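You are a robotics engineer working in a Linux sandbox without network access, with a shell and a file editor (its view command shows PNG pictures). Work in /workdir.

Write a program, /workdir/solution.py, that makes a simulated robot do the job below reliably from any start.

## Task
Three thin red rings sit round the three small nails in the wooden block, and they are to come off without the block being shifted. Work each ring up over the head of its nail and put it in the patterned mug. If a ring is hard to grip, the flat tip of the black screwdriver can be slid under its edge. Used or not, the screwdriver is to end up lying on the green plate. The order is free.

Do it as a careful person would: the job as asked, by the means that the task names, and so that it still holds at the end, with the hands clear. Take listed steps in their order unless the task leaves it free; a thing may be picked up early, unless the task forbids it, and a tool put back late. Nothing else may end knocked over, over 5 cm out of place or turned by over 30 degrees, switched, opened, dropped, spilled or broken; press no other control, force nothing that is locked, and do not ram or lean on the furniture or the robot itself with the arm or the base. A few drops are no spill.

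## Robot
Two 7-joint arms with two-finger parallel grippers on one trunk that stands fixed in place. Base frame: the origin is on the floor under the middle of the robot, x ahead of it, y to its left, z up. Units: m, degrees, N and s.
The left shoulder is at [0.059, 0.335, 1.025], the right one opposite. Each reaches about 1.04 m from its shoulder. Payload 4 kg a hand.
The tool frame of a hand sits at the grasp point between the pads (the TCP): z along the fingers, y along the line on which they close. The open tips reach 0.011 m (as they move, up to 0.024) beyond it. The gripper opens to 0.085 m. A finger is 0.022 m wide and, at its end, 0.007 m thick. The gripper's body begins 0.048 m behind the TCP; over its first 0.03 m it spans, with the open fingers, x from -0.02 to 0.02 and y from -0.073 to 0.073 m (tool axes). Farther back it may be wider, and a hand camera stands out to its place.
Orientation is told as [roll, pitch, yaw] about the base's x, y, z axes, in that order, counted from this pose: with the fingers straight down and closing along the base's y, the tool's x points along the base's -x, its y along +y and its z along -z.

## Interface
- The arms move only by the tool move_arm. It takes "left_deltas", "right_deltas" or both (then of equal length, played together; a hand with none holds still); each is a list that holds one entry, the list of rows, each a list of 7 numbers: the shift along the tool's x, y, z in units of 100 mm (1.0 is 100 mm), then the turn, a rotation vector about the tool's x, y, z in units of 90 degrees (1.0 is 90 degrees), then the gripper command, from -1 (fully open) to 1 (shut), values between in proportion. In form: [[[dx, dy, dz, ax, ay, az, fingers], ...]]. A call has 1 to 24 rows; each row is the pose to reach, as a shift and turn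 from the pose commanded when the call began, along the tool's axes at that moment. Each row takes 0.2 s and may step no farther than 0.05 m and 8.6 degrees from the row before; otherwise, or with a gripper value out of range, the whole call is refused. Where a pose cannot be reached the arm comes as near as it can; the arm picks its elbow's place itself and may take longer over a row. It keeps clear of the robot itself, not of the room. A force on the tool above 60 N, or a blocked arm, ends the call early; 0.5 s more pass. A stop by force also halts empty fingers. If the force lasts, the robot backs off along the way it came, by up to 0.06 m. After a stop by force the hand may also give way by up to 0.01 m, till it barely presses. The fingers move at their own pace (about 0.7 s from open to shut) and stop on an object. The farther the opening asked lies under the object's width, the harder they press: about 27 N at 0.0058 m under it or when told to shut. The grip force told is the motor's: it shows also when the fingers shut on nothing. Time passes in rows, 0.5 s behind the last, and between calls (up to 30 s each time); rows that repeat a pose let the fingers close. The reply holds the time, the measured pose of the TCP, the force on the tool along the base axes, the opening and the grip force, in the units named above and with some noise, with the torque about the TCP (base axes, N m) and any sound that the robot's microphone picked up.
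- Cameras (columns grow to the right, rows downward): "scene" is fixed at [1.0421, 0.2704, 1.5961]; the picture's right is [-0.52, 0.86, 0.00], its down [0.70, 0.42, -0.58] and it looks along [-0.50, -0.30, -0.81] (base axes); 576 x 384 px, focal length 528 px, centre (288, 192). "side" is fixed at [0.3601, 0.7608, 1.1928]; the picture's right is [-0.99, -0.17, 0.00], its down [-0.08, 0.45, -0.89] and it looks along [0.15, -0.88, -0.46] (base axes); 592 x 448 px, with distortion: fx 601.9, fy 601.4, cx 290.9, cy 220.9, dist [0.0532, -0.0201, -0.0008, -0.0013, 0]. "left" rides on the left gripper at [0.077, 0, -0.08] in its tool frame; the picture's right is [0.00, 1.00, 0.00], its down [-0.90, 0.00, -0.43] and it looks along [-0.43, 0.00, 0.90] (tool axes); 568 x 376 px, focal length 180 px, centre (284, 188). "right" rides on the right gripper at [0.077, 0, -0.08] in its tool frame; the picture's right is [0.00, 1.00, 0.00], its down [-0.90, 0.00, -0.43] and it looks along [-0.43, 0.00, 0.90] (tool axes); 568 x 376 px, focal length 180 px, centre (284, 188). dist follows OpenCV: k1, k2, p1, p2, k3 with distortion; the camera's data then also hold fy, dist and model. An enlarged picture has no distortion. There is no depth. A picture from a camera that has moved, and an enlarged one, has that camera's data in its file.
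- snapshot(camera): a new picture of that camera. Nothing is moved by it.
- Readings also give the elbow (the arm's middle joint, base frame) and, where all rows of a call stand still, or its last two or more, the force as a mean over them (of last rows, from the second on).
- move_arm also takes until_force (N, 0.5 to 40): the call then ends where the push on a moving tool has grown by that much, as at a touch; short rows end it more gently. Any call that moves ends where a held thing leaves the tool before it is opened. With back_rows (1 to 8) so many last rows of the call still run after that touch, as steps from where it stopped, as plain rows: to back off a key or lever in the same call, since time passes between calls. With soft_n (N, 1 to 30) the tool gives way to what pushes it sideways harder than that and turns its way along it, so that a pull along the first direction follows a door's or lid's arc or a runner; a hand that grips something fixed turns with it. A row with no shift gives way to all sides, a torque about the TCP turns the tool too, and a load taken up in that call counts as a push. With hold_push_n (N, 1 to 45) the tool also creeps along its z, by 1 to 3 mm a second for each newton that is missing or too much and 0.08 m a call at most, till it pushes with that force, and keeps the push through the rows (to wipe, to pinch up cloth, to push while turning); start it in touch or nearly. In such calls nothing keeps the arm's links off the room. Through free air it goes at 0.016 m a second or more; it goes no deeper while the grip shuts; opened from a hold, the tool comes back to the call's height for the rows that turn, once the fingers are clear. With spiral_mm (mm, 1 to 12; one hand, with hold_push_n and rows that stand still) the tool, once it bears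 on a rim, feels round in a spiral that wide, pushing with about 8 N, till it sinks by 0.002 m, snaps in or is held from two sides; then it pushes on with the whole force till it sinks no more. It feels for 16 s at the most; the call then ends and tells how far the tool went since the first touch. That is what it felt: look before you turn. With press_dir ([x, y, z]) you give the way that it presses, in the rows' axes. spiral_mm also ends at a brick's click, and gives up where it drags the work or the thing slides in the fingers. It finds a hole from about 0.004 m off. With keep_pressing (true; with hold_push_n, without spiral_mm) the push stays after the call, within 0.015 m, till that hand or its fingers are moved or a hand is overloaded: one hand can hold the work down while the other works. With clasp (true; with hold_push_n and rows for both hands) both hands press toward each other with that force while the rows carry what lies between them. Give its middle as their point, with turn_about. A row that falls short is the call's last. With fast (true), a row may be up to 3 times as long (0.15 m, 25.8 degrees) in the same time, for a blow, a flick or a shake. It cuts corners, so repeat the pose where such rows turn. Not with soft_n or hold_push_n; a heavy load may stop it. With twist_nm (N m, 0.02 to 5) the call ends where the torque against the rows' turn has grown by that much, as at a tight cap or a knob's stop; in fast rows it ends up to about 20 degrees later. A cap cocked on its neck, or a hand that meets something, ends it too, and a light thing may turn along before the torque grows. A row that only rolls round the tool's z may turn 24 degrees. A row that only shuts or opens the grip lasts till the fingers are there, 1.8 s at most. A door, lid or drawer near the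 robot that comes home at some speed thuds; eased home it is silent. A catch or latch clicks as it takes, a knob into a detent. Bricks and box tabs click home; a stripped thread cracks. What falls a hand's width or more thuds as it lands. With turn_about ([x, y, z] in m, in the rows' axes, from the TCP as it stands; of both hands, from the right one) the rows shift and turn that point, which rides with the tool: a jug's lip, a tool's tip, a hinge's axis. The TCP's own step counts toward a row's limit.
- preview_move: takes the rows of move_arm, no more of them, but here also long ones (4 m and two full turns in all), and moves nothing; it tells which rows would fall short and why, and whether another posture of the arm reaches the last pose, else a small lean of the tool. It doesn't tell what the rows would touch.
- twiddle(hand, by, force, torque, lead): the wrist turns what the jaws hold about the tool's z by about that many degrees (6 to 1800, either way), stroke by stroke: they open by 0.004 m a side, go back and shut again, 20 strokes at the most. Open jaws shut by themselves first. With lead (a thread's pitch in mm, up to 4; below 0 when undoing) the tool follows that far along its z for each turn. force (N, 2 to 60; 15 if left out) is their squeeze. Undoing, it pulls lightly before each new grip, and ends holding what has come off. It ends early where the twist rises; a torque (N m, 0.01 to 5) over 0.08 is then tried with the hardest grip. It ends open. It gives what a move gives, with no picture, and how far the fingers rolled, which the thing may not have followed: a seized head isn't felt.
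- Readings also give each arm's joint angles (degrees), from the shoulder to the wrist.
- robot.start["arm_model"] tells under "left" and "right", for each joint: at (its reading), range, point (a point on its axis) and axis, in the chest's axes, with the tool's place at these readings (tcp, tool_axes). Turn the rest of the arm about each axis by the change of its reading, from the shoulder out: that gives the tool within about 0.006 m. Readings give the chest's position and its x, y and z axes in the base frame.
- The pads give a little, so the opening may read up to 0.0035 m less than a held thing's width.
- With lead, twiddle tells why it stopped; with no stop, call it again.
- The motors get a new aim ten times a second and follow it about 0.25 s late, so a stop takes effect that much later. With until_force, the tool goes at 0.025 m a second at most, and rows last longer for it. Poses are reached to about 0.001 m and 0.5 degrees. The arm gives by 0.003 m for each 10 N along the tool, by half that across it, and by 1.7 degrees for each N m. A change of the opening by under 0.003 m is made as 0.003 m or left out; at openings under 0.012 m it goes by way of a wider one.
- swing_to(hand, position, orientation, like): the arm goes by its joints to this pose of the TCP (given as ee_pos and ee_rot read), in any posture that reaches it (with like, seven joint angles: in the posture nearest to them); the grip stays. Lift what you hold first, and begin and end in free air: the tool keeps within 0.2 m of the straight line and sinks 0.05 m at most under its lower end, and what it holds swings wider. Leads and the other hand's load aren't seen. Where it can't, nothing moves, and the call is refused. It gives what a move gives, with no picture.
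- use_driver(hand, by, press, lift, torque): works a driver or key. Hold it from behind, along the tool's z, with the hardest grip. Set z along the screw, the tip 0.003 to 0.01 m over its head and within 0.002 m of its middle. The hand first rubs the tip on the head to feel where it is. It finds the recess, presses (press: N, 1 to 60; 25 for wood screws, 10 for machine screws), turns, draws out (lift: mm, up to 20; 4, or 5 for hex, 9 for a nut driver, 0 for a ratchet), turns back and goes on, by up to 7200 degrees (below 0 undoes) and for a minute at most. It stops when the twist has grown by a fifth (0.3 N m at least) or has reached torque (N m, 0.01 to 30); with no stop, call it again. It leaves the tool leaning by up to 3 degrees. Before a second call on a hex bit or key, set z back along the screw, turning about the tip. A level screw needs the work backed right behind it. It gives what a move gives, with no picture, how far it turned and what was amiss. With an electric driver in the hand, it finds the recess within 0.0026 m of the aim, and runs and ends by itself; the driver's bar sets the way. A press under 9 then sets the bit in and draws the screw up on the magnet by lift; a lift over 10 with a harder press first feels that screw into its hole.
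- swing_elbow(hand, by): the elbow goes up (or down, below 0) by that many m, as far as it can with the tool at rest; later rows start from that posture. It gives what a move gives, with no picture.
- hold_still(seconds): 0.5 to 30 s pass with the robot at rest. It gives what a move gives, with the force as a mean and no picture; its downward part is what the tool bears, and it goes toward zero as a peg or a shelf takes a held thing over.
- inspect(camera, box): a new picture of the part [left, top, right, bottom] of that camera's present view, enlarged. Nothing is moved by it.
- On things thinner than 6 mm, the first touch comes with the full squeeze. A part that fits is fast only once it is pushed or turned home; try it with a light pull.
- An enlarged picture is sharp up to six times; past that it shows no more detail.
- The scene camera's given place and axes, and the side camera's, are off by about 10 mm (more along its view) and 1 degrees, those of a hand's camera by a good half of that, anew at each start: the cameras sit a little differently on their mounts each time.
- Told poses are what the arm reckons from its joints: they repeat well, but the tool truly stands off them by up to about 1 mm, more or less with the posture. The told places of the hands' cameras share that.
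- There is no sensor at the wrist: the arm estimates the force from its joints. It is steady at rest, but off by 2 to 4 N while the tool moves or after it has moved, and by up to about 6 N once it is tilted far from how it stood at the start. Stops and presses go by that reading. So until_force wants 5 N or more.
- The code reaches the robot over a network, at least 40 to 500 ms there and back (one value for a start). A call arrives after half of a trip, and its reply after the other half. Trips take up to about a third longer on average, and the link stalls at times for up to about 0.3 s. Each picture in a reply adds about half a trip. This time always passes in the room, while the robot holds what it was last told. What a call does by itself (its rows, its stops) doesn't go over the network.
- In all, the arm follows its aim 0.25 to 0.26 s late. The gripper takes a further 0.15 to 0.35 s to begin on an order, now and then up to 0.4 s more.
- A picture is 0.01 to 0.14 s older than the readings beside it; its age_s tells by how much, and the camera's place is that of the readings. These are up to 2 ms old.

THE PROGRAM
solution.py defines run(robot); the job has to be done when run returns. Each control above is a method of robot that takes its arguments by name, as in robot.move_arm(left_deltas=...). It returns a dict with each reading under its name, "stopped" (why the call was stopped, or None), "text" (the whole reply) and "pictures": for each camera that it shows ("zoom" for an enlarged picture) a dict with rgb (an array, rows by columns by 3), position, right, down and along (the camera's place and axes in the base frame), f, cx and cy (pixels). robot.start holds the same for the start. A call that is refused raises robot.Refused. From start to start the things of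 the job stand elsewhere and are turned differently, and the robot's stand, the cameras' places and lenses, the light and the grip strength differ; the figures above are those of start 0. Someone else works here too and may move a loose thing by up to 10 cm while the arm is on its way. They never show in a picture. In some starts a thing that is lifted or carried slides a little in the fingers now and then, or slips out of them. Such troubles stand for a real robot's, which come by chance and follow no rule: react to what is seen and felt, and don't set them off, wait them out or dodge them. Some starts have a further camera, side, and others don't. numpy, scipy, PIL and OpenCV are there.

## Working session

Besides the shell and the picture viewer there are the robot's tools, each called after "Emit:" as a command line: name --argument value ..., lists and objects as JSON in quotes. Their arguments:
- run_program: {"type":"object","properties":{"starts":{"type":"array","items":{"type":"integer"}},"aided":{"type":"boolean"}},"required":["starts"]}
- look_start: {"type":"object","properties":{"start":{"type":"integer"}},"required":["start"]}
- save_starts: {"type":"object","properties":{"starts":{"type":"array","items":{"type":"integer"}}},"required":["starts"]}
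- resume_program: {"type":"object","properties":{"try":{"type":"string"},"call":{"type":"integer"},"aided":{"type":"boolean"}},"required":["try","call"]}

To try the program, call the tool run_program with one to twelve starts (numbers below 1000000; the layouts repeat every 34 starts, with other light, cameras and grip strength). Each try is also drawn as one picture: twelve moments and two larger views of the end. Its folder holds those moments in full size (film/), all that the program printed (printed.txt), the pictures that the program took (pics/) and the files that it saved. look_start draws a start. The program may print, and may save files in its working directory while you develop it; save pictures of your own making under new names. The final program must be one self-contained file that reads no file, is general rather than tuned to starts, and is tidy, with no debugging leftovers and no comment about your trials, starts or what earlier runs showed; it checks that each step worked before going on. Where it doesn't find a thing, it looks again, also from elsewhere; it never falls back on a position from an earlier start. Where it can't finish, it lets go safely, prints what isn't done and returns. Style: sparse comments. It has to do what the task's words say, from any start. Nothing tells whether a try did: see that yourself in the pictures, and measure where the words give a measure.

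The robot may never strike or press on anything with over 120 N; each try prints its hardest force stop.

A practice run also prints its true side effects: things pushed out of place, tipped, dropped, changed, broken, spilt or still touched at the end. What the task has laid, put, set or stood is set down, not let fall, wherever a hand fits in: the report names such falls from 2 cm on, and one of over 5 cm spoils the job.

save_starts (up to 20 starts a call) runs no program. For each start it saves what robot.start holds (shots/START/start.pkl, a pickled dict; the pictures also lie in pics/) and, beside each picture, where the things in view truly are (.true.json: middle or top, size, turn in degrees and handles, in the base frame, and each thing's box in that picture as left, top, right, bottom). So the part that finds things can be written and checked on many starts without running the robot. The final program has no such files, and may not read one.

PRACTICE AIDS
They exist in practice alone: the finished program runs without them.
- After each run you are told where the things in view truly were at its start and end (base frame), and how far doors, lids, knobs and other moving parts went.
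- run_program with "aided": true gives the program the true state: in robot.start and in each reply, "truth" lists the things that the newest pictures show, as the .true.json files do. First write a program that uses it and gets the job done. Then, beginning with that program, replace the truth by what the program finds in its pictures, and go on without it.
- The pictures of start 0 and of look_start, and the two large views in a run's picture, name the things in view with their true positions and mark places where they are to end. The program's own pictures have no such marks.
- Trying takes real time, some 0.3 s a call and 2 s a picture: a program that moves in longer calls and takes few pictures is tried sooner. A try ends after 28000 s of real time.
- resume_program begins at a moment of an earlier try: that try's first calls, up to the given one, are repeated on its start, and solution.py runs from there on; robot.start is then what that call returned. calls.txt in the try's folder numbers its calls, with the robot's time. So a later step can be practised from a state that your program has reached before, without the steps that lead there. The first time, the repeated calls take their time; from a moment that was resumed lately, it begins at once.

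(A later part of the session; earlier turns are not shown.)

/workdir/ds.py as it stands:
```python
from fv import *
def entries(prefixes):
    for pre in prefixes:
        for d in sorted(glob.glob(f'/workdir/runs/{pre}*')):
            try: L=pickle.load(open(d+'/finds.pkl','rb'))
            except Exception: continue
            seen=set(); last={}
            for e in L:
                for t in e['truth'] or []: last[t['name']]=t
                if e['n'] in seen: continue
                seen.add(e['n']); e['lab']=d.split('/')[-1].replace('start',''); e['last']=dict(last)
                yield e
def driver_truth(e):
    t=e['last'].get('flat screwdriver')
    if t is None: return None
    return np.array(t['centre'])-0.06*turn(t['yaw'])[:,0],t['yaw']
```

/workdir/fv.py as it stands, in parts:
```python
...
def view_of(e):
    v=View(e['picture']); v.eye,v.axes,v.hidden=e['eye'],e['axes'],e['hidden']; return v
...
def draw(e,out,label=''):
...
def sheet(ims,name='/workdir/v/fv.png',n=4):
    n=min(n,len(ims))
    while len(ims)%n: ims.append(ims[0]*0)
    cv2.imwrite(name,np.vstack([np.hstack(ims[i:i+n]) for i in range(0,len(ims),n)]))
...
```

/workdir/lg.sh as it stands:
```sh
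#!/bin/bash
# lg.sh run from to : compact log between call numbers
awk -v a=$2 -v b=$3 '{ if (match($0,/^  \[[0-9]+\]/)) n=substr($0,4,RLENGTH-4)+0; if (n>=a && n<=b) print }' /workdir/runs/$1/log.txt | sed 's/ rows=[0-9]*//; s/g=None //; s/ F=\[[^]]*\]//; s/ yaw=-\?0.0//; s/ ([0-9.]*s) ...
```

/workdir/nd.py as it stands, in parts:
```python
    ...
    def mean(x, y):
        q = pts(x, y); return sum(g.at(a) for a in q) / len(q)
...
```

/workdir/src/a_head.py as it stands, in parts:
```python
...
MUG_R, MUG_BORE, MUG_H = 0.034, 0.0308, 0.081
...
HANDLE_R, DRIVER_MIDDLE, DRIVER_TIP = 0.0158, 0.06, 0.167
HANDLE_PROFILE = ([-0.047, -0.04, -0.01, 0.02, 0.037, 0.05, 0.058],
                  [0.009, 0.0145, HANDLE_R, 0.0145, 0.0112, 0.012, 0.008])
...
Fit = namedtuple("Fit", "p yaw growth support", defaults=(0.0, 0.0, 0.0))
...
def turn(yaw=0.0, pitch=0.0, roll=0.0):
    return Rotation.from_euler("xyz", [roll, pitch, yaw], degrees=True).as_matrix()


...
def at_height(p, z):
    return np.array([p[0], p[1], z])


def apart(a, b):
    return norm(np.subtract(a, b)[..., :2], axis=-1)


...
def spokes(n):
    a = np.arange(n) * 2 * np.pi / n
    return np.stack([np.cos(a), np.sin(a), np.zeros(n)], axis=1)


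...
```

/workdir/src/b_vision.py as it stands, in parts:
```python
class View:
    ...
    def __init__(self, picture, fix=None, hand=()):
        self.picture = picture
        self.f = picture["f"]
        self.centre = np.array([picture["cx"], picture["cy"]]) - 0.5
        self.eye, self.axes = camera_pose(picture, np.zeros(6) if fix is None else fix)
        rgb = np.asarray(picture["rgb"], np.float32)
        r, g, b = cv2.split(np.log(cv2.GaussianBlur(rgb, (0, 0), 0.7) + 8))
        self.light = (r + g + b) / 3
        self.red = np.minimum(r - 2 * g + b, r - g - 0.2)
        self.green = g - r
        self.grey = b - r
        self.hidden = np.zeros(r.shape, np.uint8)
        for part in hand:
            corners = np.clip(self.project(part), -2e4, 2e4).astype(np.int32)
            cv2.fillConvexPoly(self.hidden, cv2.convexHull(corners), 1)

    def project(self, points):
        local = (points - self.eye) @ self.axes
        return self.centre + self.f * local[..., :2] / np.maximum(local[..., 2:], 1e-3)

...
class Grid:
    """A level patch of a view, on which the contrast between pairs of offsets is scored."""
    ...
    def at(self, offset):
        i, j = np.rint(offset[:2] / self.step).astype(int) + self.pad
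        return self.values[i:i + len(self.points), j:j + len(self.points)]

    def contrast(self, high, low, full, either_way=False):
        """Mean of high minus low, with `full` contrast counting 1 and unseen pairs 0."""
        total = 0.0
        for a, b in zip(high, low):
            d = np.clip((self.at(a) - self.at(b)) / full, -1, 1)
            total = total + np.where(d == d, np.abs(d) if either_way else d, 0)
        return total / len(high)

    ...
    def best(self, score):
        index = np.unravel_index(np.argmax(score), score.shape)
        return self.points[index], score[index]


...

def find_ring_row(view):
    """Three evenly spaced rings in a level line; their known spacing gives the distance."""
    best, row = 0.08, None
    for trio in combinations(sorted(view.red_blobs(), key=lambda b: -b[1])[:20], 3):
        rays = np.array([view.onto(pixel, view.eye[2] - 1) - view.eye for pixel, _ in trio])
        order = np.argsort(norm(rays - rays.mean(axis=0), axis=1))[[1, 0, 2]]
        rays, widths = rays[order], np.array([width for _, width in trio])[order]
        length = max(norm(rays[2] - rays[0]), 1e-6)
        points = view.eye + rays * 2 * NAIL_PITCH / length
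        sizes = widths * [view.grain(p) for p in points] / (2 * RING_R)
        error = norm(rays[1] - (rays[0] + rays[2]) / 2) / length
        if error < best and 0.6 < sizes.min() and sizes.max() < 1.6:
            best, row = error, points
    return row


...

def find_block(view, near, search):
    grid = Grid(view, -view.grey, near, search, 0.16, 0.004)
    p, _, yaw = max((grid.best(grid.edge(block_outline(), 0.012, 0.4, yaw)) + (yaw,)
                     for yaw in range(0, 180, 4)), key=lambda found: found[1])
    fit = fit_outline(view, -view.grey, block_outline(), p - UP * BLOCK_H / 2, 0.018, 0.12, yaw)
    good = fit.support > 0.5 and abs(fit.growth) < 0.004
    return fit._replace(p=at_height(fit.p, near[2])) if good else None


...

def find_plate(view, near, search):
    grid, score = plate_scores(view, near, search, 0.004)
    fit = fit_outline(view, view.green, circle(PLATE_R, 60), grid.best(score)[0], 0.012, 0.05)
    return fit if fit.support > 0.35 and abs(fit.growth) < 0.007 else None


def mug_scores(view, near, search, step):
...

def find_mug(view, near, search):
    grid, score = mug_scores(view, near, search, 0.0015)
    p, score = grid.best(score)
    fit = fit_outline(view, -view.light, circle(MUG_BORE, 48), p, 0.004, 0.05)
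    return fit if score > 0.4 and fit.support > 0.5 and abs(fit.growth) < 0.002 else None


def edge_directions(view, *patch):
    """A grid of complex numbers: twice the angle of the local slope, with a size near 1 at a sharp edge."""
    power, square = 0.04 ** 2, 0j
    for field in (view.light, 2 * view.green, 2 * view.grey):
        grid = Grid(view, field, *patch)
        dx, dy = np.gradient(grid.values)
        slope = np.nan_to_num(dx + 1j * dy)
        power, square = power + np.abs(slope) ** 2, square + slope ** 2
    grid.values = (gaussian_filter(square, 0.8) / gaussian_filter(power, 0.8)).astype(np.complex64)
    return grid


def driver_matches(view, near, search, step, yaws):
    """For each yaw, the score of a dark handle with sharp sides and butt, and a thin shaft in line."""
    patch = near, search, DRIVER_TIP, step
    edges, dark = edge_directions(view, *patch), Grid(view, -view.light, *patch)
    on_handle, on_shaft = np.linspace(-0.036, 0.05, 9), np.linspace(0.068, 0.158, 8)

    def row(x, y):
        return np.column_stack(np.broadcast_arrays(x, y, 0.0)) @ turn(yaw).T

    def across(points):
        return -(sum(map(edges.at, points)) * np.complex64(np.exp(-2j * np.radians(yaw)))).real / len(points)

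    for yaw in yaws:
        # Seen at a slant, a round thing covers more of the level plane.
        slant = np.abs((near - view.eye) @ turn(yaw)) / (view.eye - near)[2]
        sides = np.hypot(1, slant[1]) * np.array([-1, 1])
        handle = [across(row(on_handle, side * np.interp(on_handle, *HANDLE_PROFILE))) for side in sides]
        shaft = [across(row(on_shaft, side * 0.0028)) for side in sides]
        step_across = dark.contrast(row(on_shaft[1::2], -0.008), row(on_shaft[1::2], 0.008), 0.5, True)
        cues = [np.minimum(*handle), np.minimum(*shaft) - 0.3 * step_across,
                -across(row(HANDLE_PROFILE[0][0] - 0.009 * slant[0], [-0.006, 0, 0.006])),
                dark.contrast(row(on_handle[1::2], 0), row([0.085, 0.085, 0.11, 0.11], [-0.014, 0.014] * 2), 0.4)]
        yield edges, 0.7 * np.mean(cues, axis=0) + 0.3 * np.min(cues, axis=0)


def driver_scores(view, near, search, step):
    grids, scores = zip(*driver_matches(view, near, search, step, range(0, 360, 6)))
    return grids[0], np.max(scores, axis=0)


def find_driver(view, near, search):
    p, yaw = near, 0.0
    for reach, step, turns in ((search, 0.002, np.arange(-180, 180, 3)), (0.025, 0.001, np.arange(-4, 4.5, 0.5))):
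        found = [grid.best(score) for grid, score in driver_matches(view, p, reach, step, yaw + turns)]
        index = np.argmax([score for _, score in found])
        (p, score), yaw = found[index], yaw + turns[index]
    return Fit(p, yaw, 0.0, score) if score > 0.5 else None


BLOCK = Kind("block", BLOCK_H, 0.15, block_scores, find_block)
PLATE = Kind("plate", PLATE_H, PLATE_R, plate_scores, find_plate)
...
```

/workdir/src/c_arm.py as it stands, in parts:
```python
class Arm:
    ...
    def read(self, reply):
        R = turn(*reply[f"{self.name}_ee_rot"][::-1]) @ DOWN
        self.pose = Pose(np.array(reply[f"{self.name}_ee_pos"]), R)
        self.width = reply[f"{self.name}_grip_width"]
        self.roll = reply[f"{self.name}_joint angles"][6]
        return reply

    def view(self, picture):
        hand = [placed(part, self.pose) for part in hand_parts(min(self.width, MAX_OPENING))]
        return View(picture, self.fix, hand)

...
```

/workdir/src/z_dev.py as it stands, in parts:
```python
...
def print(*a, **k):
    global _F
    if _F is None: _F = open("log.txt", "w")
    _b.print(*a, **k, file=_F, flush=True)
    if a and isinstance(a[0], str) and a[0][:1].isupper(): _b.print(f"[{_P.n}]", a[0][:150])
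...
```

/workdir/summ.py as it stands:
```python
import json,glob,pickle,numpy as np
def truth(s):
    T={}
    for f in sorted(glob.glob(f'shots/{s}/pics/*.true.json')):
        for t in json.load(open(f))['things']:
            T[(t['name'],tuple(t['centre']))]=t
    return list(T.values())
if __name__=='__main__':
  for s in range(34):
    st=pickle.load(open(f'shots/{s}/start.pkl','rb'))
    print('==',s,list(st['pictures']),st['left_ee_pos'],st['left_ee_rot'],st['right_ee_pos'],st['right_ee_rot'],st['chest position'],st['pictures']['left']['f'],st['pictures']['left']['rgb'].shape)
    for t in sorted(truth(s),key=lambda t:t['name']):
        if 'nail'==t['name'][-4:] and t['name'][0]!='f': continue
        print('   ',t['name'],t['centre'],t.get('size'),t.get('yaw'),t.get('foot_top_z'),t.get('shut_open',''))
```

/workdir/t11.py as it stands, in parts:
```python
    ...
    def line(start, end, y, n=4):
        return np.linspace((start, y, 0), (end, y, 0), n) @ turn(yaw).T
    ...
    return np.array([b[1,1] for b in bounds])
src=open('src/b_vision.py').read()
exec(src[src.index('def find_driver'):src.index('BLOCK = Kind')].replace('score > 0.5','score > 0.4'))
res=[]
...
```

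```bash
cd /workdir && python - <<'E'
s=open('src/b_vision.py').read()
a=s.index('def driver_matches'); b=s.index('BLOCK = Kind')
new='''def driver_matches(view, near, search, step, yaws):
    """For each yaw, the score of a black handle with sharp sides and butt, and a thin shaft in line."""
    patch = near, search, DRIVER_TIP, step
    edges, black = edge_directions(view, *patch), Grid(view, view.black, *patch)
    on_handle, on_shaft = np.linspace(-0.036, 0.05, 9), np.linspace(0.068, 0.158, 8)

    def row(x, y):
        return np.column_stack(np.broadcast_arrays(x, y, 0.0)) @ turn(yaw).T

    def across(points):
        return -(sum(map(edges.at, points)) * np.complex64(np.exp(-2j * np.radians(yaw)))).real / len(points)

    for yaw in yaws:
        # Seen at a slant, a round thing covers more of the level plane.
        slant = np.abs((near - view.eye) @ turn(yaw)) / (view.eye - near)[2]
        sides = np.hypot(1, slant[1]) * np.array([-1, 1])
        handle = [across(row(on_handle, side * np.interp(on_handle, *HANDLE_PROFILE))) for side in sides]
        shaft = [across(row(on_shaft, side * 0.0028)) for side in sides]
        butt = -across(row(HANDLE_PROFILE[0][0] - 0.009 * slant[0], [-0.006, 0, 0.006]))
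        body = [black.contrast(row(on_handle[:7:2], side * 0.009), row(on_handle[:7:2], side * 0.022), 0.5)
                for side in sides]
        neck = [black.contrast(row([0.04, 0.052], 0), row([0.072, 0.085], side * 0.011), 0.5) for side in sides]
        border = black.contrast(row(on_shaft[1::2], -0.008), row(on_shaft[1::2], 0.008), 0.8, True)
        yield edges, (0.25 * np.minimum(*handle) + 0.3 * np.minimum(*shaft) + 0.14 * butt
                      + 0.06 * sum(body) + 0.19 * np.minimum(*neck) - 0.12 * border)


def driver_scores(view, near, search, step):
    grids, scores = zip(*driver_matches(view, near, search, step, range(0, 360, 6)))
    return grids[0], np.max(scores, axis=0)


def find_driver(view, near, search):
    p, yaw = near, 0.0
    for reach, step, turns in ((search, 0.002, np.arange(-180, 180, 3)), (0.015, 0.001, np.arange(-4, 4.5, 0.5))):
        found = [grid.best(score) for grid, score in driver_matches(view, p, reach, step, yaw + turns)]
        index = np.argmax([score for _, score in found])
        (p, score), yaw = found[index], yaw + turns[index]
    from_above = apart(view.eye, p) < 0.9 * (view.eye - p)[2]
    return Fit(p, yaw, 0.0, score) if score > 0.58 and from_above else None


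'''
s=s[:a]+new+s[b:]
s=s.replace("        self.grey = b - r\n","        self.grey = b - r\n        self.black = 4.5 * self.grey - 5 * self.green - self.light\n")
open('src/b_vision.py','w').write(s)
E
(timeout 560 python t3.py > v/t3.txt 2>&1 &); sed -i 's/score > 0.5.,.score > 0.4/score > 0.58'"','"'score > 0.4/' t11.py; timeout 560 python t11.py 012 013 | cut -c1-40 | awk '{printf "%s | ", $0; if (NR%3==0) print ""}'; sleep 60;  grep -c . v/t3.txt; grep BAD v/t3.txt
```

```text
012_35 20 0.02 ok 0.003 0.8 [ 0.52  1.   | 012_35 26 0.02 ok 0.001 0.75 [ 0.05  1.  | 012_35 44 0.02 ok 0.001 0.88 [-0.63 -0.3 | 
012_37 20 0.02 ok 0.001 0.75 [0.95 0.63  | 012_37 26 0.02 ok 0.003 0.73 [0.68 0.79  | 012_37 44 0.02 ok 0.001 0.9 [-0.33 -0.03 | 
012_38 20 0.02 ok 0.002 0.74 [0.98 0.92  | 012_38 26 0.02 ok 0.004 0.82 [1.   0.29  | 012_38 48 0.02 ok 0.001 0.88 [-0.31 -0.3 | 
012_46 20 0.02 ok 0.001 0.79 [0.84 1.    | 012_46 26 0.02 ok 0.004 0.76 [0.52 0.71  | 012_46 37 0.02 FALSE 0.014 0.51 [0.65 0. | 
012_46 38 0.13 ok 0.003 0.64 [0.9 1.  1. | 012_46 44 0.02 ok 0.004 0.72 [0.97 1.    | 012_46 56 0.02 ok 0.001 0.78 [1. 1. 1. 1 | 
012_46 62 0.02 ok 0.003 0.77 [1. 1. 1. 1 | 012_46 76 0.02 FALSE 0.014 0.63 [0.81 0. | 012_46 77 0.13 ok 0.002 0.76 [1. 1. 1. 1 | 
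012_46 83 0.02 ok 0.004 0.76 [1. 1. 1. 1 | 012_51 20 0.02 ok 0.001 0.8 [1. 1. 1. 1. | 012_51 26 0.02 ok 0.002 0.87 [1. 1. 1. 1 | 
012_51 44 0.02 ok 0.002 0.83 [-0.56  0.1 | 012_67 20 0.02 ok 0.002 0.77 [0.9 1.  1. | 012_67 26 0.02 ok 0.004 0.74 [0.87 0.94  | 
012_67 45 0.02 ok 0.001 0.88 [-0.66 -0.1 | 013_36 20 0.02 ok 0.002 0.87 [0.61 1.    | 013_36 26 0.02 ok 0.002 0.8 [0.18 1.   1 | 
013_36 44 0.02 ok 0.002 0.86 [-0.4  -0.2 | 013_39 20 0.02 ok 0.002 0.89 [1.   0.86  | 013_39 26 0.02 ok 0.004 0.82 [0.98 0.58  | 
013_39 45 0.02 ok 0.001 0.89 [-0.8  -0.0 | 013_40 20 0.02 ok 0.001 0.88 [1.   0.98  | 013_40 26 0.02 ok 0.002 0.85 [1. 1. 1. 1 | 
013_40 44 0.02 ok 0.002 0.88 [-0.49 -0.2 | 013_41 20 0.02 ok 0.001 0.79 [0.89 0.98  | 013_41 26 0.02 ok 0.001 0.81 [0.91 0.92  | 
013_41 44 0.02 ok 0.002 0.9 [-0.14 -0.38 | 013_42 20 0.02 ok 0.002 0.74 [0.94 0.57  | 013_42 26 0.02 ok 0.005 0.78 [1.  0.6 1. | 
013_42 44 0.02 ok 0.004 0.92 [-0.38 -0.4 | 013_43 20 0.02 ok 0.001 0.77 [0.98 0.79  | 013_43 26 0.02 ok 0.0 0.8 [0.94 0.96 1.  | 
013_43 45 0.02 ok 0.001 0.8 [-0.68  0.03 | 013_44 20 0.02 ok 0.001 0.84 [0.77 1.    | 013_44 26 0.02 ok 0.005 0.77 [0.59 1.    | 
013_44 44 0.02 ok 0.002 0.91 [-0.03 -0.2 | 013_45 20 0.02 ok 0.002 0.87 [1. 1. 1. 1 | 013_45 26 0.02 ok 0.001 0.84 [0.69 1.    | 
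013_45 44 0.02 ok 0.001 0.88 [-0.48  0.0 | 013_46 20 0.02 ok 0.0 0.81 [0.88 1.   1. | 013_46 26 0.02 ok 0.004 0.75 [0.6  0.96  | 
013_46 47 0.02 ok 0.001 0.88 [ 0.08 -0.5 | 013_47 20 0.02 ok 0.003 0.81 [1.   0.93  | 013_47 26 0.02 ok 0.002 0.86 [1.   0.93  | 
013_47 44 0.02 ok 0.002 0.9 [-0.28 -0.24 | 0
```

```bash
cd /workdir && sleep 45; pgrep -f t3.py; grep -c . v/t3.txt; grep BAD v/t3.txt; tail -2 v/t3.txt
```

```text
4660
4662
0
```

```bash
cd /workdir && sleep 45; pgrep -f t3.py; grep -c . v/t3.txt; grep BAD v/t3.txt; tail -2 v/t3.txt
```

```text
74
106 [14  5 -2] none [-4 -1 13] | plate 16 | mug 5 | flat  115 BAD [115, 135, 182] 2.4
208 [-1 12 -2] [-5 -6 -4] [ 0 -6 -1] | plate 4 | mug 2 | flat  3 2.0
242 [ 13 -16 -13] [ -6  -5 -11] [-8  7 17] | plate 7 | mug 10 | flat  4 2.0
```

```bash
cd /workdir && python ev.py mug 012 013 2>&1 | head -40; cp v/fv.png v/mug.png; python ev.py plate 012 013 2>&1 | head -40; cp v/fv.png v/plate.png
```

```text
012_35 134 0.02 ERR [-0.6  3.6] -13 [-0.0017  0.5417]
012_35 147 0.02 MISS
012_35 171 0.02 MISS
012_37 100 0.02 ERR [0.3 3.5] -116 [-4.000e-04  6.667e-01]
012_37 124 0.02 ERR [0.5 3.6] -116 [-5.000e-04  6.667e-01]
012_46 220 0.02 MISS
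012_46 253 0.02 MISS
012_46 271 0.02 MISS
012_46 285 0.02 MISS
012_46 311 0.02 MISS
012_46 317 0.02 MISS
013_42 76 0.02 ERR [2.1 2.7] 29 [-1.000e-04  6.042e-01]
49 err/support/growth percentiles 0 5 50 95 100
 [[ 0.1   0.43  1.41  3.45  3.69]
 [ 0.52  0.56  0.69  0.85  0.88]
 [-1.67 -0.68 -0.37  0.28  0.41]]
012_46 21 0.02 MISS
012_46 39 0.02 MISS
012_46 57 0.02 MISS
012_46 78 0.02 MISS
013_40 21 0.02 MISS
013_42 21 0.02 ERR [-8.9  6.1] -132 [-0.0031  0.65  ]
013_45 21 0.02 MISS
013_46 21 0.02 MISS
43 err/support/growth percentiles 0 5 50 95 100
 [[ 0.47  0.57  2.05  6.84 10.83]
 [ 0.37  0.48  0.68  1.    1.  ]
 [-3.65 -3.03 -1.29  0.02  0.42]]
```

View /workdir/v/mug.png

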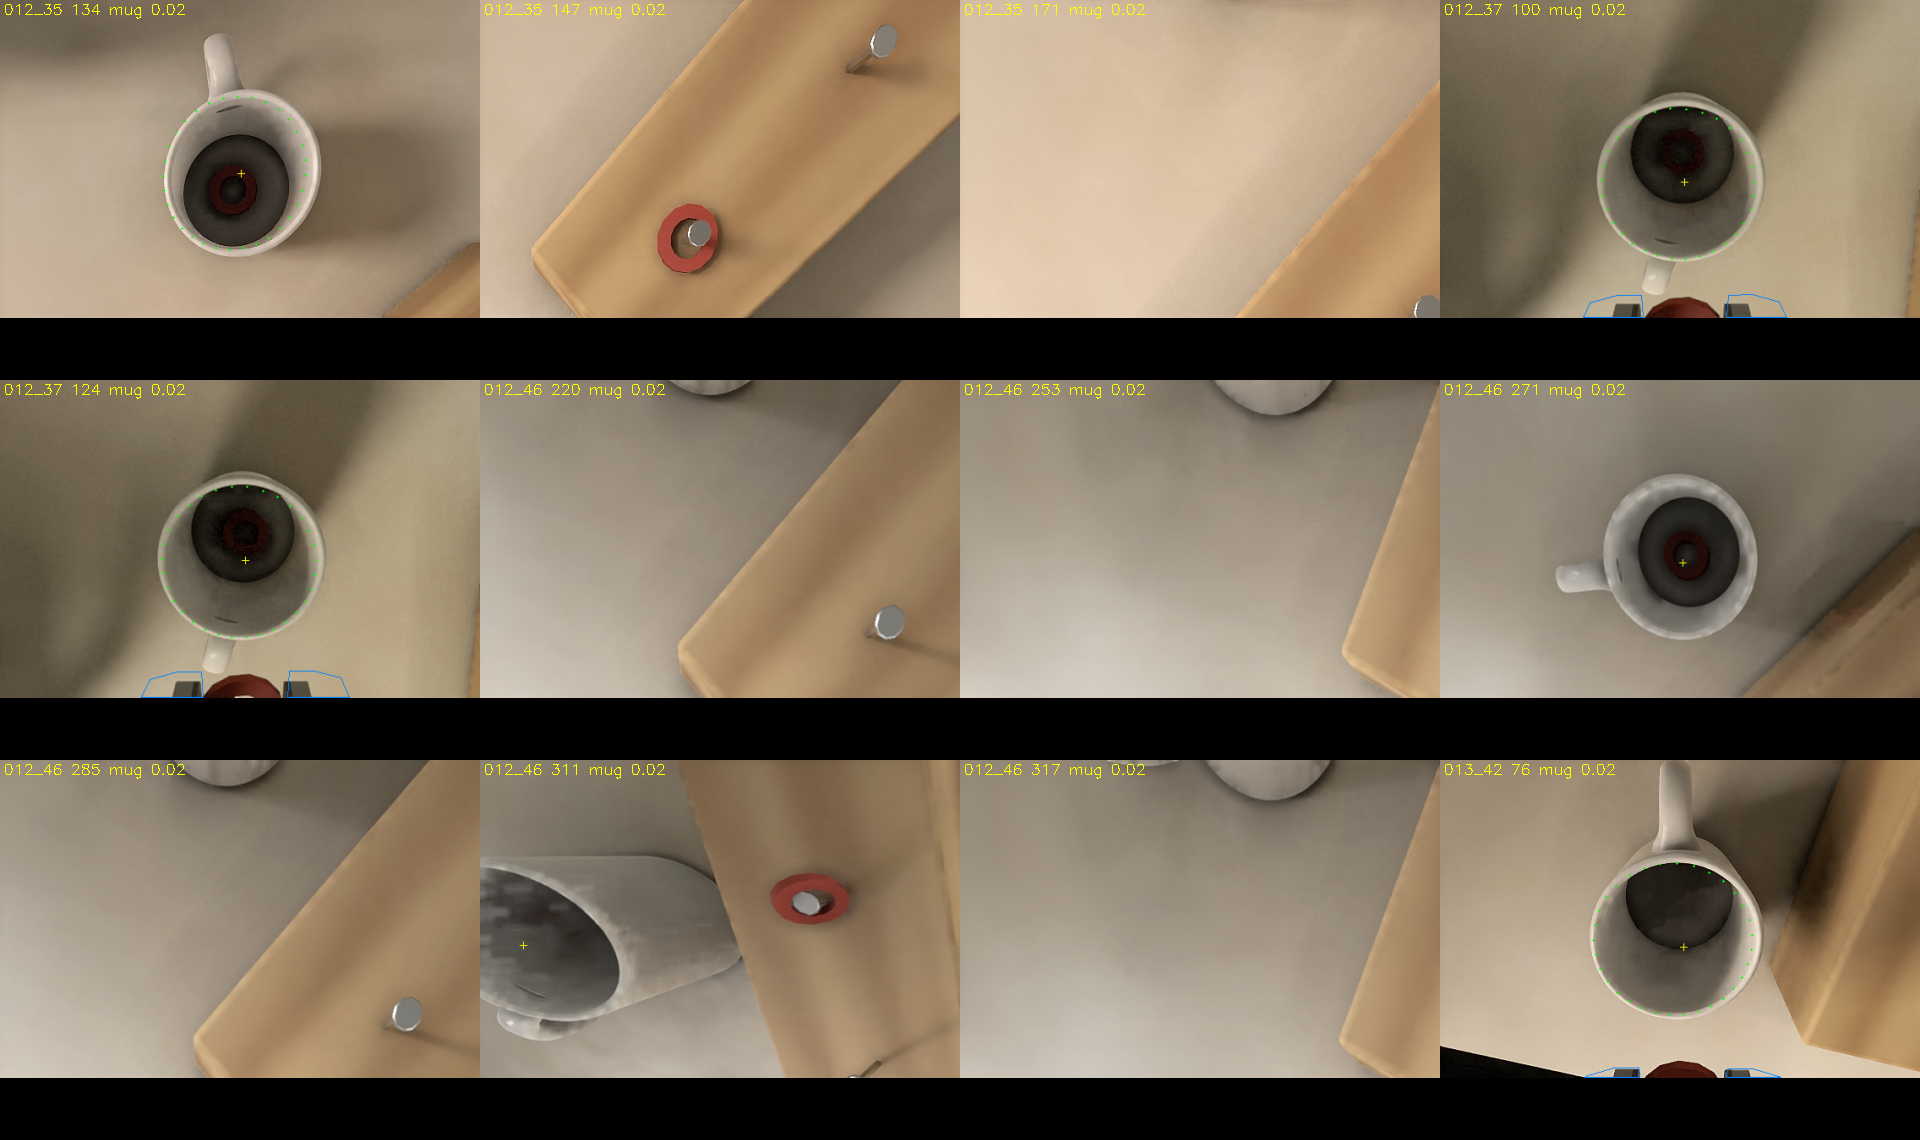

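```bash
cd /workdir && cat > t17.py <<'E'
from ds import *
np.set_printoptions(suppress=True,linewidth=170,precision=2)
def rim_edges(view,near,search,step):
    edges=edge_directions(view,near,search,MUG_R,step)
    return edges,[sum(edges.at(r*s)*np.complex64(complex(s[0],-s[1])**2) for s in spokes(48)).real/48 for r in (MUG_BORE,MUG_R)]
def find_mug2(view,near,search):
    grid,score=mug_scores(view,near,search,0.0015)
    e,(a,b)=rim_edges(view,near,search,0.0015)
    p,s0=grid.best(score+(a+b)/2)
    s1=score[np.unravel_index(np.argmax(score+(a+b)/2),score.shape)]
    e,(a,b)=rim_edges(view,p,0.004,0.0005)
    p,s=e.best((a+b)/2); i=np.unravel_index(np.argmax(a+b),a.shape)
    return p,s1,a[i],b[i]
pos=[];neg=[]
for e in entries(sys.argv[1:]):
    t=e['last'].get('mug')
    if t is None: continue
    v=view_of(e); tp=np.array(t['centre'])-0.016*turn(t['yaw'])[:,0]; tp[2]=0.739
    if e['name']=='find_mug':
        near=e['near']; search=e['search']
    elif e['name'] in('find_block','find_plate','find_driver') and e['n']%3==0: near=at_height(e['near'],0.739); search=0.1
    else: continue
    p,s1,a,b=find_mug2(v,near,search)
    u=v.project(tp); H,W=v.light.shape
    vis=0<u[0]<W and 0<u[1]<H and np.abs(tp-near)[:2].max()<search
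    r=(e['lab'],e['n'],e['name'][5:],round(apart(p,tp)*1000,1),np.array([s1,a,b]),round(apart(v.eye,p)/(v.eye-p)[2],2),vis)
    (pos if r[3]<8 else neg).append(r)
print(len(pos),np.percentile([r[3] for r in pos if r[2]=='mug'],[50,90,100]))
for r in sorted(pos,key=lambda r:r[4][0]+r[4][1:].mean())[:14]: print(r)
print('worst err'); 
for r in sorted([r for r in pos if r[2]=='mug'],key=lambda r:-r[3])[:5]: print(r)
print(len(neg))
for r in sorted(neg,key=lambda r:-r[4][0]-r[4][1:].mean())[:8]: print(r)
print('missed')
for r in [r for r in neg if r[-1]][:10]: print(r)
E
python t17.py 012 013 011_start3 011_start12 | sed 's/np.float64//g; s/np.True_/T/; s/np.False_/F/'
```

```text
198 [1.9 3.3 4.2]
('012_46', 246, 'block', (7.2), array([0.35, 0.21, 0.1 ], dtype=float32), (0.97), F)
('012_46', 321, 'block', (6.4), array([0.4 , 0.23, 0.17], dtype=float32), (0.94), F)
('012_46', 291, 'block', (4.4), array([0.39, 0.33, 0.2 ], dtype=float32), (0.83), F)
('012_46', 327, 'block', (4.1), array([0.27, 0.44, 0.42], dtype=float32), (0.2), F)
('012_46', 270, 'block', (4.4), array([0.33, 0.48, 0.3 ], dtype=float32), (0.08), F)
('011_12', 602, 'mug', (2.8), array([0.48, 0.51, 0.31], dtype=float32), (0.68), T)
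('011_12', 524, 'mug', (3.4), array([0.54, 0.48, 0.24], dtype=float32), (0.76), T)
('011_3', 208, 'mug', (2.6), array([0.55, 0.39, 0.32], dtype=float32), (0.14), T)
('011_12', 837, 'mug', (3.5), array([0.53, 0.42, 0.34], dtype=float32), (0.67), T)
('011_12', 567, 'mug', (3.0), array([0.51, 0.52, 0.28], dtype=float32), (0.68), T)
('011_12', 594, 'mug', (2.8), array([0.52, 0.47, 0.32], dtype=float32), (0.68), T)
('011_12', 611, 'mug', (3.0), array([0.5 , 0.52, 0.33], dtype=float32), (0.68), T)
('011_12', 585, 'mug', (3.6), array([0.51, 0.46, 0.37], dtype=float32), (0.68), T)
('011_3', 310, 'mug', (1.9), array([0.55, 0.29, 0.46], dtype=float32), (0.14), T)
worst err
('011_12', 738, 'mug', (4.2), array([0.52, 0.46, 0.37], dtype=float32), (0.68), T)
('011_12', 675, 'mug', (4.0), array([0.55, 0.44, 0.38], dtype=float32), (0.68), T)
('011_12', 783, 'mug', (4.0), array([0.55, 0.46, 0.36], dtype=float32), (0.68), T)
('011_12', 603, 'mug', (3.9), array([0.55, 0.51, 0.36], dtype=float32), (0.68), T)
('011_12', 630, 'mug', (3.9), array([0.54, 0.42, 0.39], dtype=float32), (0.67), T)
168
('011_12', 33, 'block', (16.2), array([0.75, 0.39, 0.26], dtype=float32), (2.04), F)
('011_3', 204, 'mug', (159.7), array([0.62, 0.43, 0.29], dtype=float32), (0.35), F)
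('011_3', 198, 'mug', (114.1), array([0.6 , 0.4 , 0.33], dtype=float32), (0.2), F)
('011_12', 882, 'mug', (24.0), array([0.68, 0.35, 0.22], dtype=float32), (0.82), T)
('011_12', 792, 'mug', (25.3), array([0.69, 0.34, 0.18], dtype=float32), (0.83), T)
('011_12', 827, 'mug', (23.9), array([0.7 , 0.32, 0.19], dtype=float32), (0.82), T)
('011_3', 201, 'mug', (135.2), array([0.6 , 0.61, 0.08], dtype=float32), (0.26), F)
('011_12', 629, 'mug', (23.2), array([0.68, 0.37, 0.17], dtype=float32), (0.81), T)
missed
('011_12', 584, 'mug', (23.7), array([0.67, 0.34, 0.14], dtype=float32), (0.83), T)
('011_12', 629, 'mug', (23.2), array([0.68, 0.37, 0.17], dtype=float32), (0.81), T)
('011_12', 638, 'mug', (23.2), array([0.67, 0.34, 0.19], dtype=float32), (0.82), T)
('011_12', 647, 'mug', (25.2), array([0.67, 0.33, 0.14], dtype=float32), (0.83), T)
('011_12', 656, 'mug', (23.4), array([0.68, 0.38, 0.12], dtype=float32), (0.82), T)
('011_12', 657, 'mug', (22.8), array([0.69, 0.36, 0.11], dtype=float32), (0.82), T)
('011_12', 665, 'mug', (26.0), array([0.68, 0.31, 0.21], dtype=float32), (0.83), T)
('011_12', 674, 'mug', (26.0), array([0.68, 0.32, 0.15], dtype=float32), (0.83), T)
('011_12', 701, 'mug', (24.8), array([0.66, 0.33, 0.19], dtype=float32), (0.83), T)
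('011_12', 710, 'mug', (23.4), array([0.67, 0.35, 0.17], dtype=float32), (0.81), T)
```

```bash
cd /workdir && cat > t18.py <<'E'
from ds import *
ims=[]
want={('011_3',204),('011_3',198),('011_3',201),('011_3',208),('011_12',882),('012_46',271),('012_35',134),('013_42',76),('013_44',76),('013_36',76),('013_40',76),('012_51',76)}
for e in entries(['011_start3','011_start12','012','013']):
    if e['name']=='find_mug' and ((e['lab'],e['n']) in want):
        ims.append(draw(e,find_mug(view_of(e),e['near'],e['search']),e['lab']))
sheet(ims[:12])
E
python t18.py
```

```text
(no output)
```

View /workdir/v/fv.png

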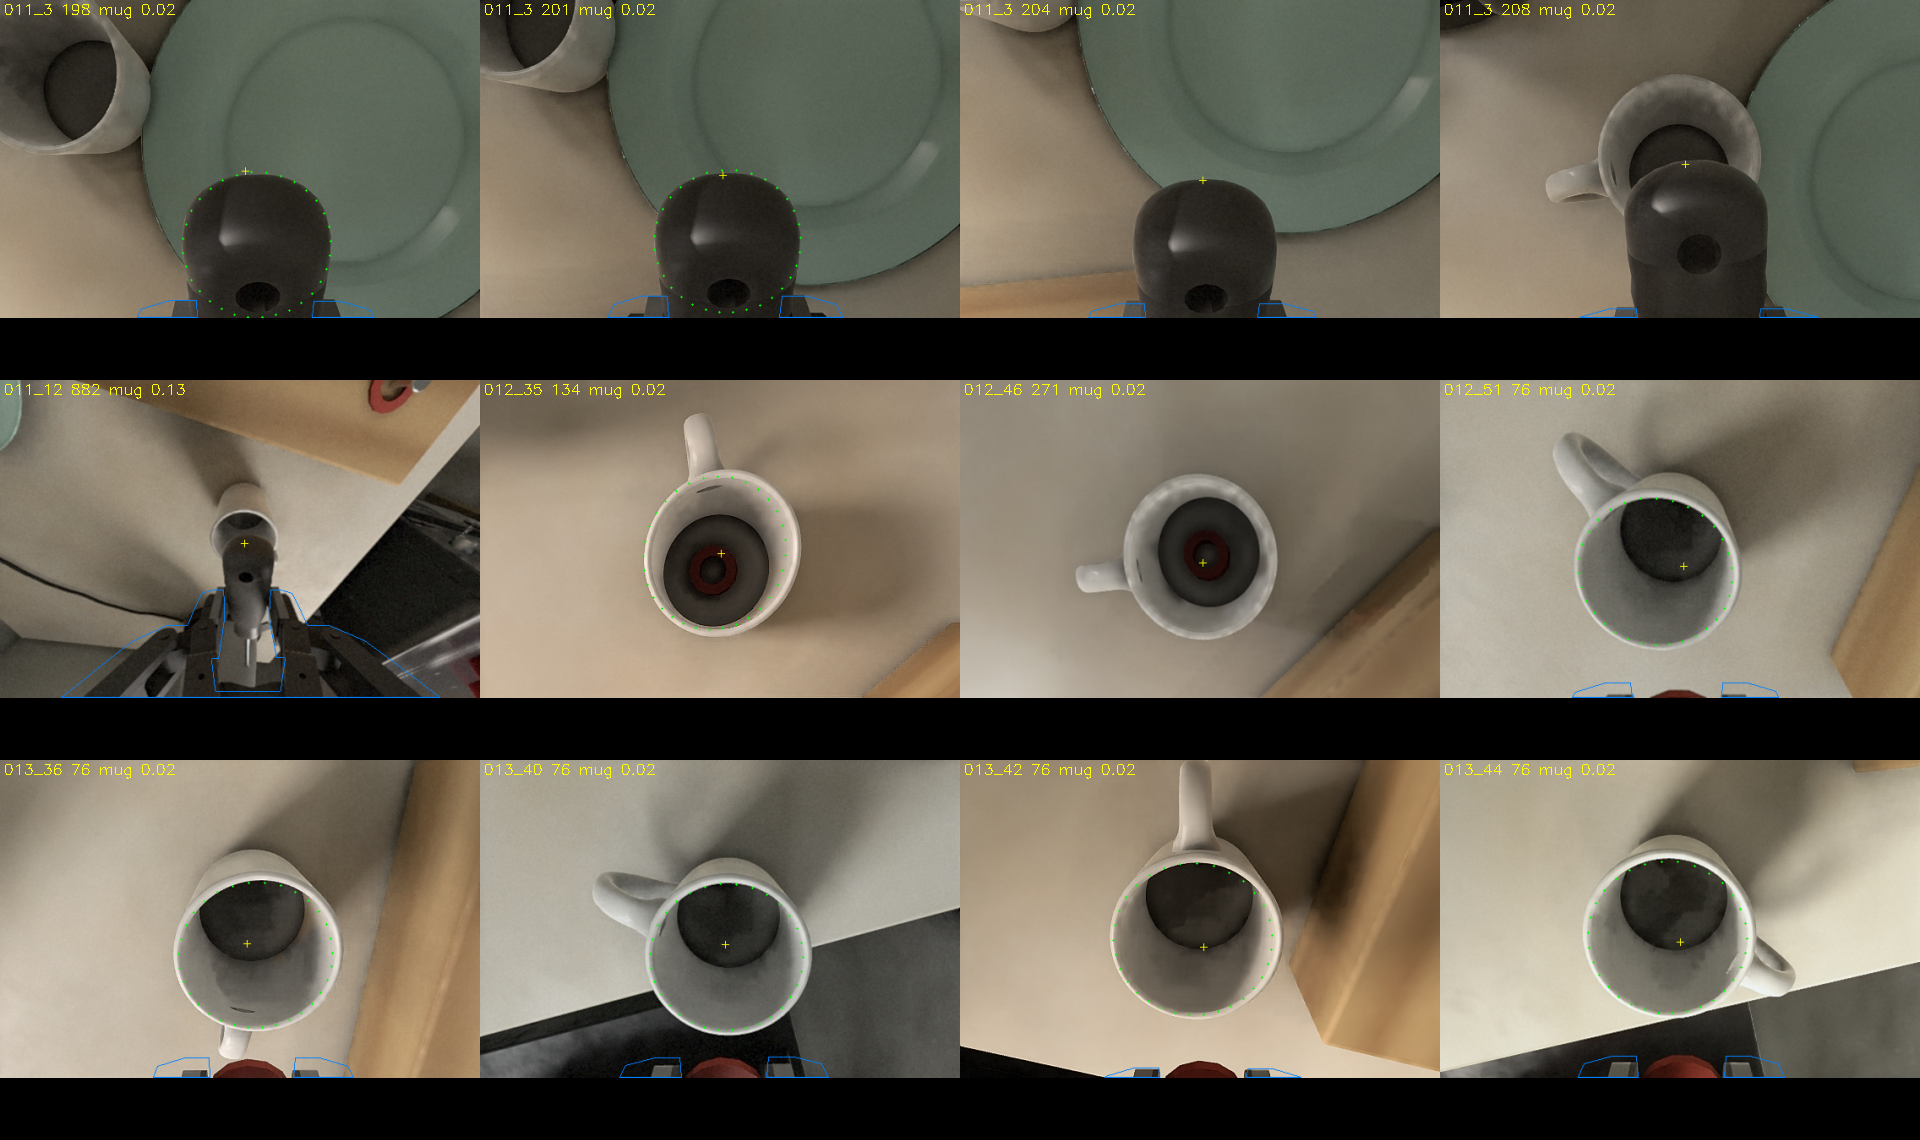

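```bash
cd /workdir && python t17.py 012 013 | sed 's/np.float64//g; s/np.True_/T/; s/np.False_/F/; s/, dtype=float32//'
```

```text
56 [1.1 2.1 2.5]
('012_46', 246, 'block', (7.2), array([0.35, 0.21, 0.1 ]), (0.97), F)
('012_46', 321, 'block', (6.4), array([0.4 , 0.23, 0.17]), (0.94), F)
('012_46', 291, 'block', (4.4), array([0.39, 0.33, 0.2 ]), (0.83), F)
('012_46', 327, 'block', (4.1), array([0.27, 0.44, 0.42]), (0.2), F)
('012_46', 270, 'block', (4.4), array([0.33, 0.48, 0.3 ]), (0.08), F)
('012_46', 233, 'mug', (0.5), array([0.61, 0.51, 0.33]), (0.99), T)
('012_46', 298, 'mug', (1.6), array([0.62, 0.51, 0.32]), (1.0), T)
('012_46', 311, 'mug', (0.5), array([0.62, 0.52, 0.36]), (1.0), T)
('012_46', 247, 'mug', (0.0), array([0.63, 0.54, 0.33]), (1.0), T)
('012_46', 258, 'mug', (1.0), array([0.85, 0.71, 0.58]), (0.95), T)
('012_46', 292, 'mug', (0.7), array([0.87, 0.74, 0.62]), (0.84), T)
('012_46', 240, 'mug', (1.0), array([0.93, 0.61, 0.62]), (1.01), T)
('012_46', 305, 'mug', (0.7), array([0.93, 0.62, 0.62]), (1.02), T)
('012_46', 227, 'mug', (0.7), array([0.87, 0.74, 0.62]), (0.83), T)
worst err
('012_46', 150, 'mug', (2.5), array([0.94, 0.61, 0.78]), (0.36), T)
('013_42', 76, 'mug', (2.5), array([0.91, 0.84, 0.77]), (0.34), T)
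('012_35', 190, 'mug', (2.2), array([0.91, 0.89, 0.78]), (0.32), T)
('012_37', 124, 'mug', (2.2), array([0.93, 0.84, 0.86]), (0.23), T)
('012_35', 93, 'mug', (2.1), array([0.91, 0.85, 0.78]), (0.32), T)
56
('013_39', 45, 'driver', (398.1), array([0.57, 0.13, 0.04]), (0.13), F)
('012_35', 45, 'plate', (316.1), array([0.51, 0.13, 0.12]), (0.14), F)
('012_46', 219, 'block', (204.4), array([0.54, 0.16, 0.03]), (0.71), F)
('013_40', 45, 'plate', (554.9), array([0.45, 0.08, 0.17]), (0.13), F)
('012_67', 45, 'driver', (338.6), array([0.47, 0.15, 0.07]), (0.08), F)
('012_38', 48, 'driver', (357.5), array([0.44, 0.12, 0.13]), (0.09), F)
('012_37', 45, 'plate', (236.9), array([0.46, 0.1 , 0.1 ]), (0.11), F)
('012_51', 45, 'plate', (404.1), array([0.38, 0.18, 0.17]), (0.2), F)
missed
```

```bash
cd /workdir && python - <<'E'
s=open('src/b_vision.py').read()
a=s.index('def find_mug'); b=s.index('def edge_directions')
c=s.index('def driver_matches')
edge=s[b:c]
new='''def find_mug(view, near, search):
    def rim(centre, reach, step):
        edges = edge_directions(view, centre, reach, MUG_R, step)
        return edges, sum(edges.at(radius * spoke) * np.complex64(complex(spoke[0], -spoke[1]) ** 2)
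                          for spoke in spokes(48) for radius in (MUG_BORE, MUG_R)).real / 96

    grid, hollow = mug_scores(view, near, search, 0.0015)
    edges, score = rim(grid.best(hollow + rim(near, search, 0.0015)[1])[0], 0.004, 0.0005)
    p, support = edges.best(score)
    return Fit(p, 0.0, 0.0, support) if support > 0.3 else None


'''
s=s[:a]+new+s[c:]
s=s.replace('def find_ring_row',edge+'def find_ring_row')
open('src/b_vision.py','w').write(s)
E
python ev.py mug 012 013 2>&1 | tail -14; ./lg.sh 012_start46 165 232 | head -70
```

```text
012_35 147 0.02 MISS
012_35 171 0.02 MISS
012_46 220 0.02 MISS
012_46 253 0.02 MISS
012_46 285 0.02 MISS
012_46 317 0.02 MISS
51 err/support/growth percentiles 0 5 50 95 100
 [[0.   0.36 1.12 2.24 2.5 ]
 [0.42 0.44 0.78 0.85 0.87]
 [0.   0.   0.   0.   0.  ]]
  [165] t=197.1 l g=5 p=[0.6333, 0.021, 0.7702] r=[0.0, -0.1, 140.0] w=0.0359 f=0.0 j7=10.9 STOP  7 : touch
  [166] t=197.9 l p=[0.6323, 0.0216, 0.7711] r=[0.1, -0.1, 140.0] w=0.0359 f=0.0 j7=10.9
  [167] t=199.5 l p=[0.6329, 0.021, 0.7711] r=[0.1, -0.1, 140.0] w=0.0253 f=11.2 j7=10.9
  [168] find_ring s=0.005 -> [0.6325 0.0237 0.75  ] gr=0.0 sup=0.62 ERR [1.5 0.7]
  [168] find_nail_head s=0.007 -> [0.6337 0.0199 0.7727]
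  [169] t=201.4 l p=[0.6335, 0.017, 0.778] r=[0.1, 0.0, 140.0] w=0.0253 f=11.3 j7=10.6
  [170] t=203.5 l g=6 p=[0.6351, 0.0175, 0.8] r=[0.1, 0.1, 140.0] w=0.0199 f=0.1 j7=10.7 STOP  8 : the held thing left the tool
Setback: the left arm stopped:  8 : the held thing left the tool; the commanded pose is now the measured one.
recover []
  [171] t=204.7 l p=[0.6351, 0.0171, 0.8001] r=[0.1, 0.0, 140.0] w=0.0199 f=0.0 j7=10.7
  [172] t=205.7 l p=[0.6344, 0.0174, 0.8261] r=[0.1, 0.0, 140.0] w=0.0199 f=0.1 j7=10.7
search_rings []
  vantage: [0.5999 0.0463 0.9292] stance [140.   0.   0.]
  [174] t=207.5 l p=[0.5999, 0.0464, 0.9295] r=[0.1, 0.1, 140.0] w=0.0199 f=0.0 j7=11.4
  [175] find_block s=0.02 -> [0.5753 0.077  0.7482] yaw=135.2 gr=-0.7 sup=0.78 ERR [1.3 0. ]
  [176] find_mug s=0.02 -> [0.6431 0.1873 0.7402] gr=-0.4 sup=0.85 ERR [0.6 1.1]
  [178] find_ring s=0.015 -> None
  [179] find_ring s=0.015 -> [0.6329 0.019  0.75  ] gr=-0.3 sup=1.00 ERR [0.9 1. ]
pick_ring []
  [180] t=210.3 l p=[0.6, 0.0464, 0.929] r=[0.1, 0.0, 140.0] w=0.0359 f=0.0 j7=11.4
  ring_plan: [0.6329 0.019  0.7794] stance [140.   0.   0.]
  [182] t=212.0 l p=[0.6329, 0.0191, 0.8257] r=[0.1, -0.1, 140.0] w=0.0359 f=0.1 j7=10.7
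  [183] find_ring s=0.015 -> [0.6334 0.0187 0.75  ] gr=-0.2 sup=0.90 ERR [1.4 0.7]
  ring_plan: [0.6334 0.0187 0.7794] stance [140.   0.   0.]
  [185] t=213.4 l p=[0.6349, 0.0187, 0.8151] r=[-0.4, 0.2, 140.0] w=0.0359 f=0.1 j7=10.4
  [186] t=215.6 l g=8 p=[0.6321, 0.0187, 0.7792] r=[0.2, 0.1, 140.0] w=0.0359 f=0.1 j7=10.6
  [187] t=217.7 l g=5 p=[0.6331, 0.0188, 0.7703] r=[0.2, 0.1, 140.0] w=0.0359 f=0.5 j7=10.6 STOP  7 : touch
  [188] t=218.5 l p=[0.6331, 0.0187, 0.771] r=[0.2, 0.1, 140.0] w=0.0359 f=0.0 j7=10.6
  [189] t=220.1 l p=[0.6331, 0.0188, 0.7711] r=[0.2, 0.1, 140.0] w=0.0253 f=11.6 j7=10.6
  [190] find_ring s=0.005 -> [0.6336 0.0206 0.75  ] gr=0.1 sup=0.65 ERR [0.6 1.6]
  [190] find_nail_head s=0.007 -> [0.6337 0.02   0.7727]
  [191] t=221.9 l p=[0.6335, 0.0185, 0.7784] r=[0.2, 0.2, 140.0] w=0.0253 f=10.9 j7=10.6
  [192] t=224.3 l g=6 p=[0.6329, 0.0174, 0.8055] r=[-0.2, -0.4, 140.0] w=0.0253 f=11.1 j7=10.2
drop_ring []
  [193] t=225.4 l p=[0.6326, 0.0175, 0.8256] r=[-0.2, -0.4, 140.0] w=0.0253 f=11.0 j7=10.2
  mug_plan: [0.6425 0.1862 0.7782] stance [150.   0.   0.]
  [195] t=228.8 l p=[0.6205, 0.1987, 0.8253] r=[0.2, 0.1, 149.9] w=0.0253 f=10.7 j7=16.4
  [196] find_mug s=0.02 -> [0.6438 0.1871 0.7402] gr=-0.5 sup=0.60 ERR [1.3 0.9]
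  mug_plan: [0.6425 0.1862 0.7782] stance [150.   0.   0.]
  [198] t=231.6 l p=[0.643, 0.1861, 0.778] r=[0.2, 0.1, 149.8] w=0.0253 f=10.6 j7=15.8
  [199] t=235.2 l g=5 p=[0.6422, 0.1869, 0.7355] r=[0.0, 0.0, 150.2] w=0.0253 f=11.2 j7=15.3
  [200] t=236.8 l p=[0.6425, 0.1866, 0.7359] r=[0.0, 0.1, 150.2] w=0.0293 f=0.0 j7=15.3
  [201] t=238.4 l p=[0.6426, 0.1868, 0.7347] r=[0.0, 0.1, 150.2] w=0.0199 f=0.0 j7=15.3
  [202] t=240.2 l p=[0.6428, 0.1862, 0.7791] r=[0.0, 0.1, 150.2] w=0.0199 f=0.0 j7=15.2
  [203] t=241.4 l p=[0.6423, 0.186, 0.8262] r=[-0.1, -0.1, 150.3] w=0.0199 f=0.1 j7=15.1
search_rings []
  vantage: [0.6    0.1636 0.9292] stance [160.   0.   8.]
  [205] t=243.1 l p=[0.5999, 0.1639, 0.9294] r=[-7.7, -2.7, 159.9] w=0.0199 f=0.0 j7=-1.1
  [206] find_block s=0.02 -> [0.5754 0.0769 0.7482] yaw=135.1 gr=-1.1 sup=0.90 ERR [ 1.4 -0.1]
  [207] find_mug s=0.02 -> [0.6428 0.1867 0.7402] gr=-0.9 sup=0.62 ERR [0.3 0.5]
  [209] find_ring s=0.015 -> None
  vantage: [0.6223 0.1722 0.9292] stance [-180.    8.    8.]
  [211] t=246.1 l p=[0.6226, 0.1716, 0.929] r=[-8.0, 7.9, 179.5] w=0.0199 f=0.1 j7=-20.3
  [212] find_block s=0.02 -> [0.574  0.0765 0.7482] yaw=135.1 gr=-0.8 sup=0.78 ERR [ 0.  -0.5]
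  [213] find_mug s=0.02 -> [0.6426 0.1867 0.7402] gr=-0.6 sup=0.67 ERR [0.1 0.5]
  [215] find_ring s=0.015 -> None
  [216] find_ring s=0.015 -> None
  vantage: [0.408  0.1978 0.9292] stance [-180.    0.    0.]
  [218] t=249.6 l p=[0.4074, 0.1976, 0.9297] r=[-0.2, 0.0, 179.8] w=0.0199 f=0.1 j7=-18.5
  [219] find_block s=0.02 -> [0.5747 0.0781 0.7482] yaw=135.2 gr=-0.5 sup=0.53 ERR [0.7 1.1]
  [220] find_mug s=0.02 -> None
  [222] find_ring s=0.015 -> None
  [223] find_ring s=0.015 -> None
  vantage: [ 0.6489 -0.0167  0.9292] stance [-180.    0.   -8.]
  [225] t=253.5 l p=[0.65, -0.0157, 0.9292] r=[8.1, 0.0, -179.9] w=0.0199 f=0.1 j7=-24.9
  [226] find_block s=0.02 -> [0.5752 0.0768 0.7482] yaw=134.9 gr=-1.2 sup=1.00 ERR [ 1.2 -0.2]
  [227] find_mug s=0.02 -> [0.6431 0.187  0.7402] gr=-0.5 sup=0.83 ERR [0.6 0.8]
  [229] find_ring s=0.015 -> None
  vantage: [0.4446 0.0118 0.9292] stance [140.  -8.  -8.]
  [231] t=257.1 l p=[0.445, 0.0114, 0.9297] r=[11.2, -0.7, 140.2] w=0.0199 f=0.0 j7=8.3
```

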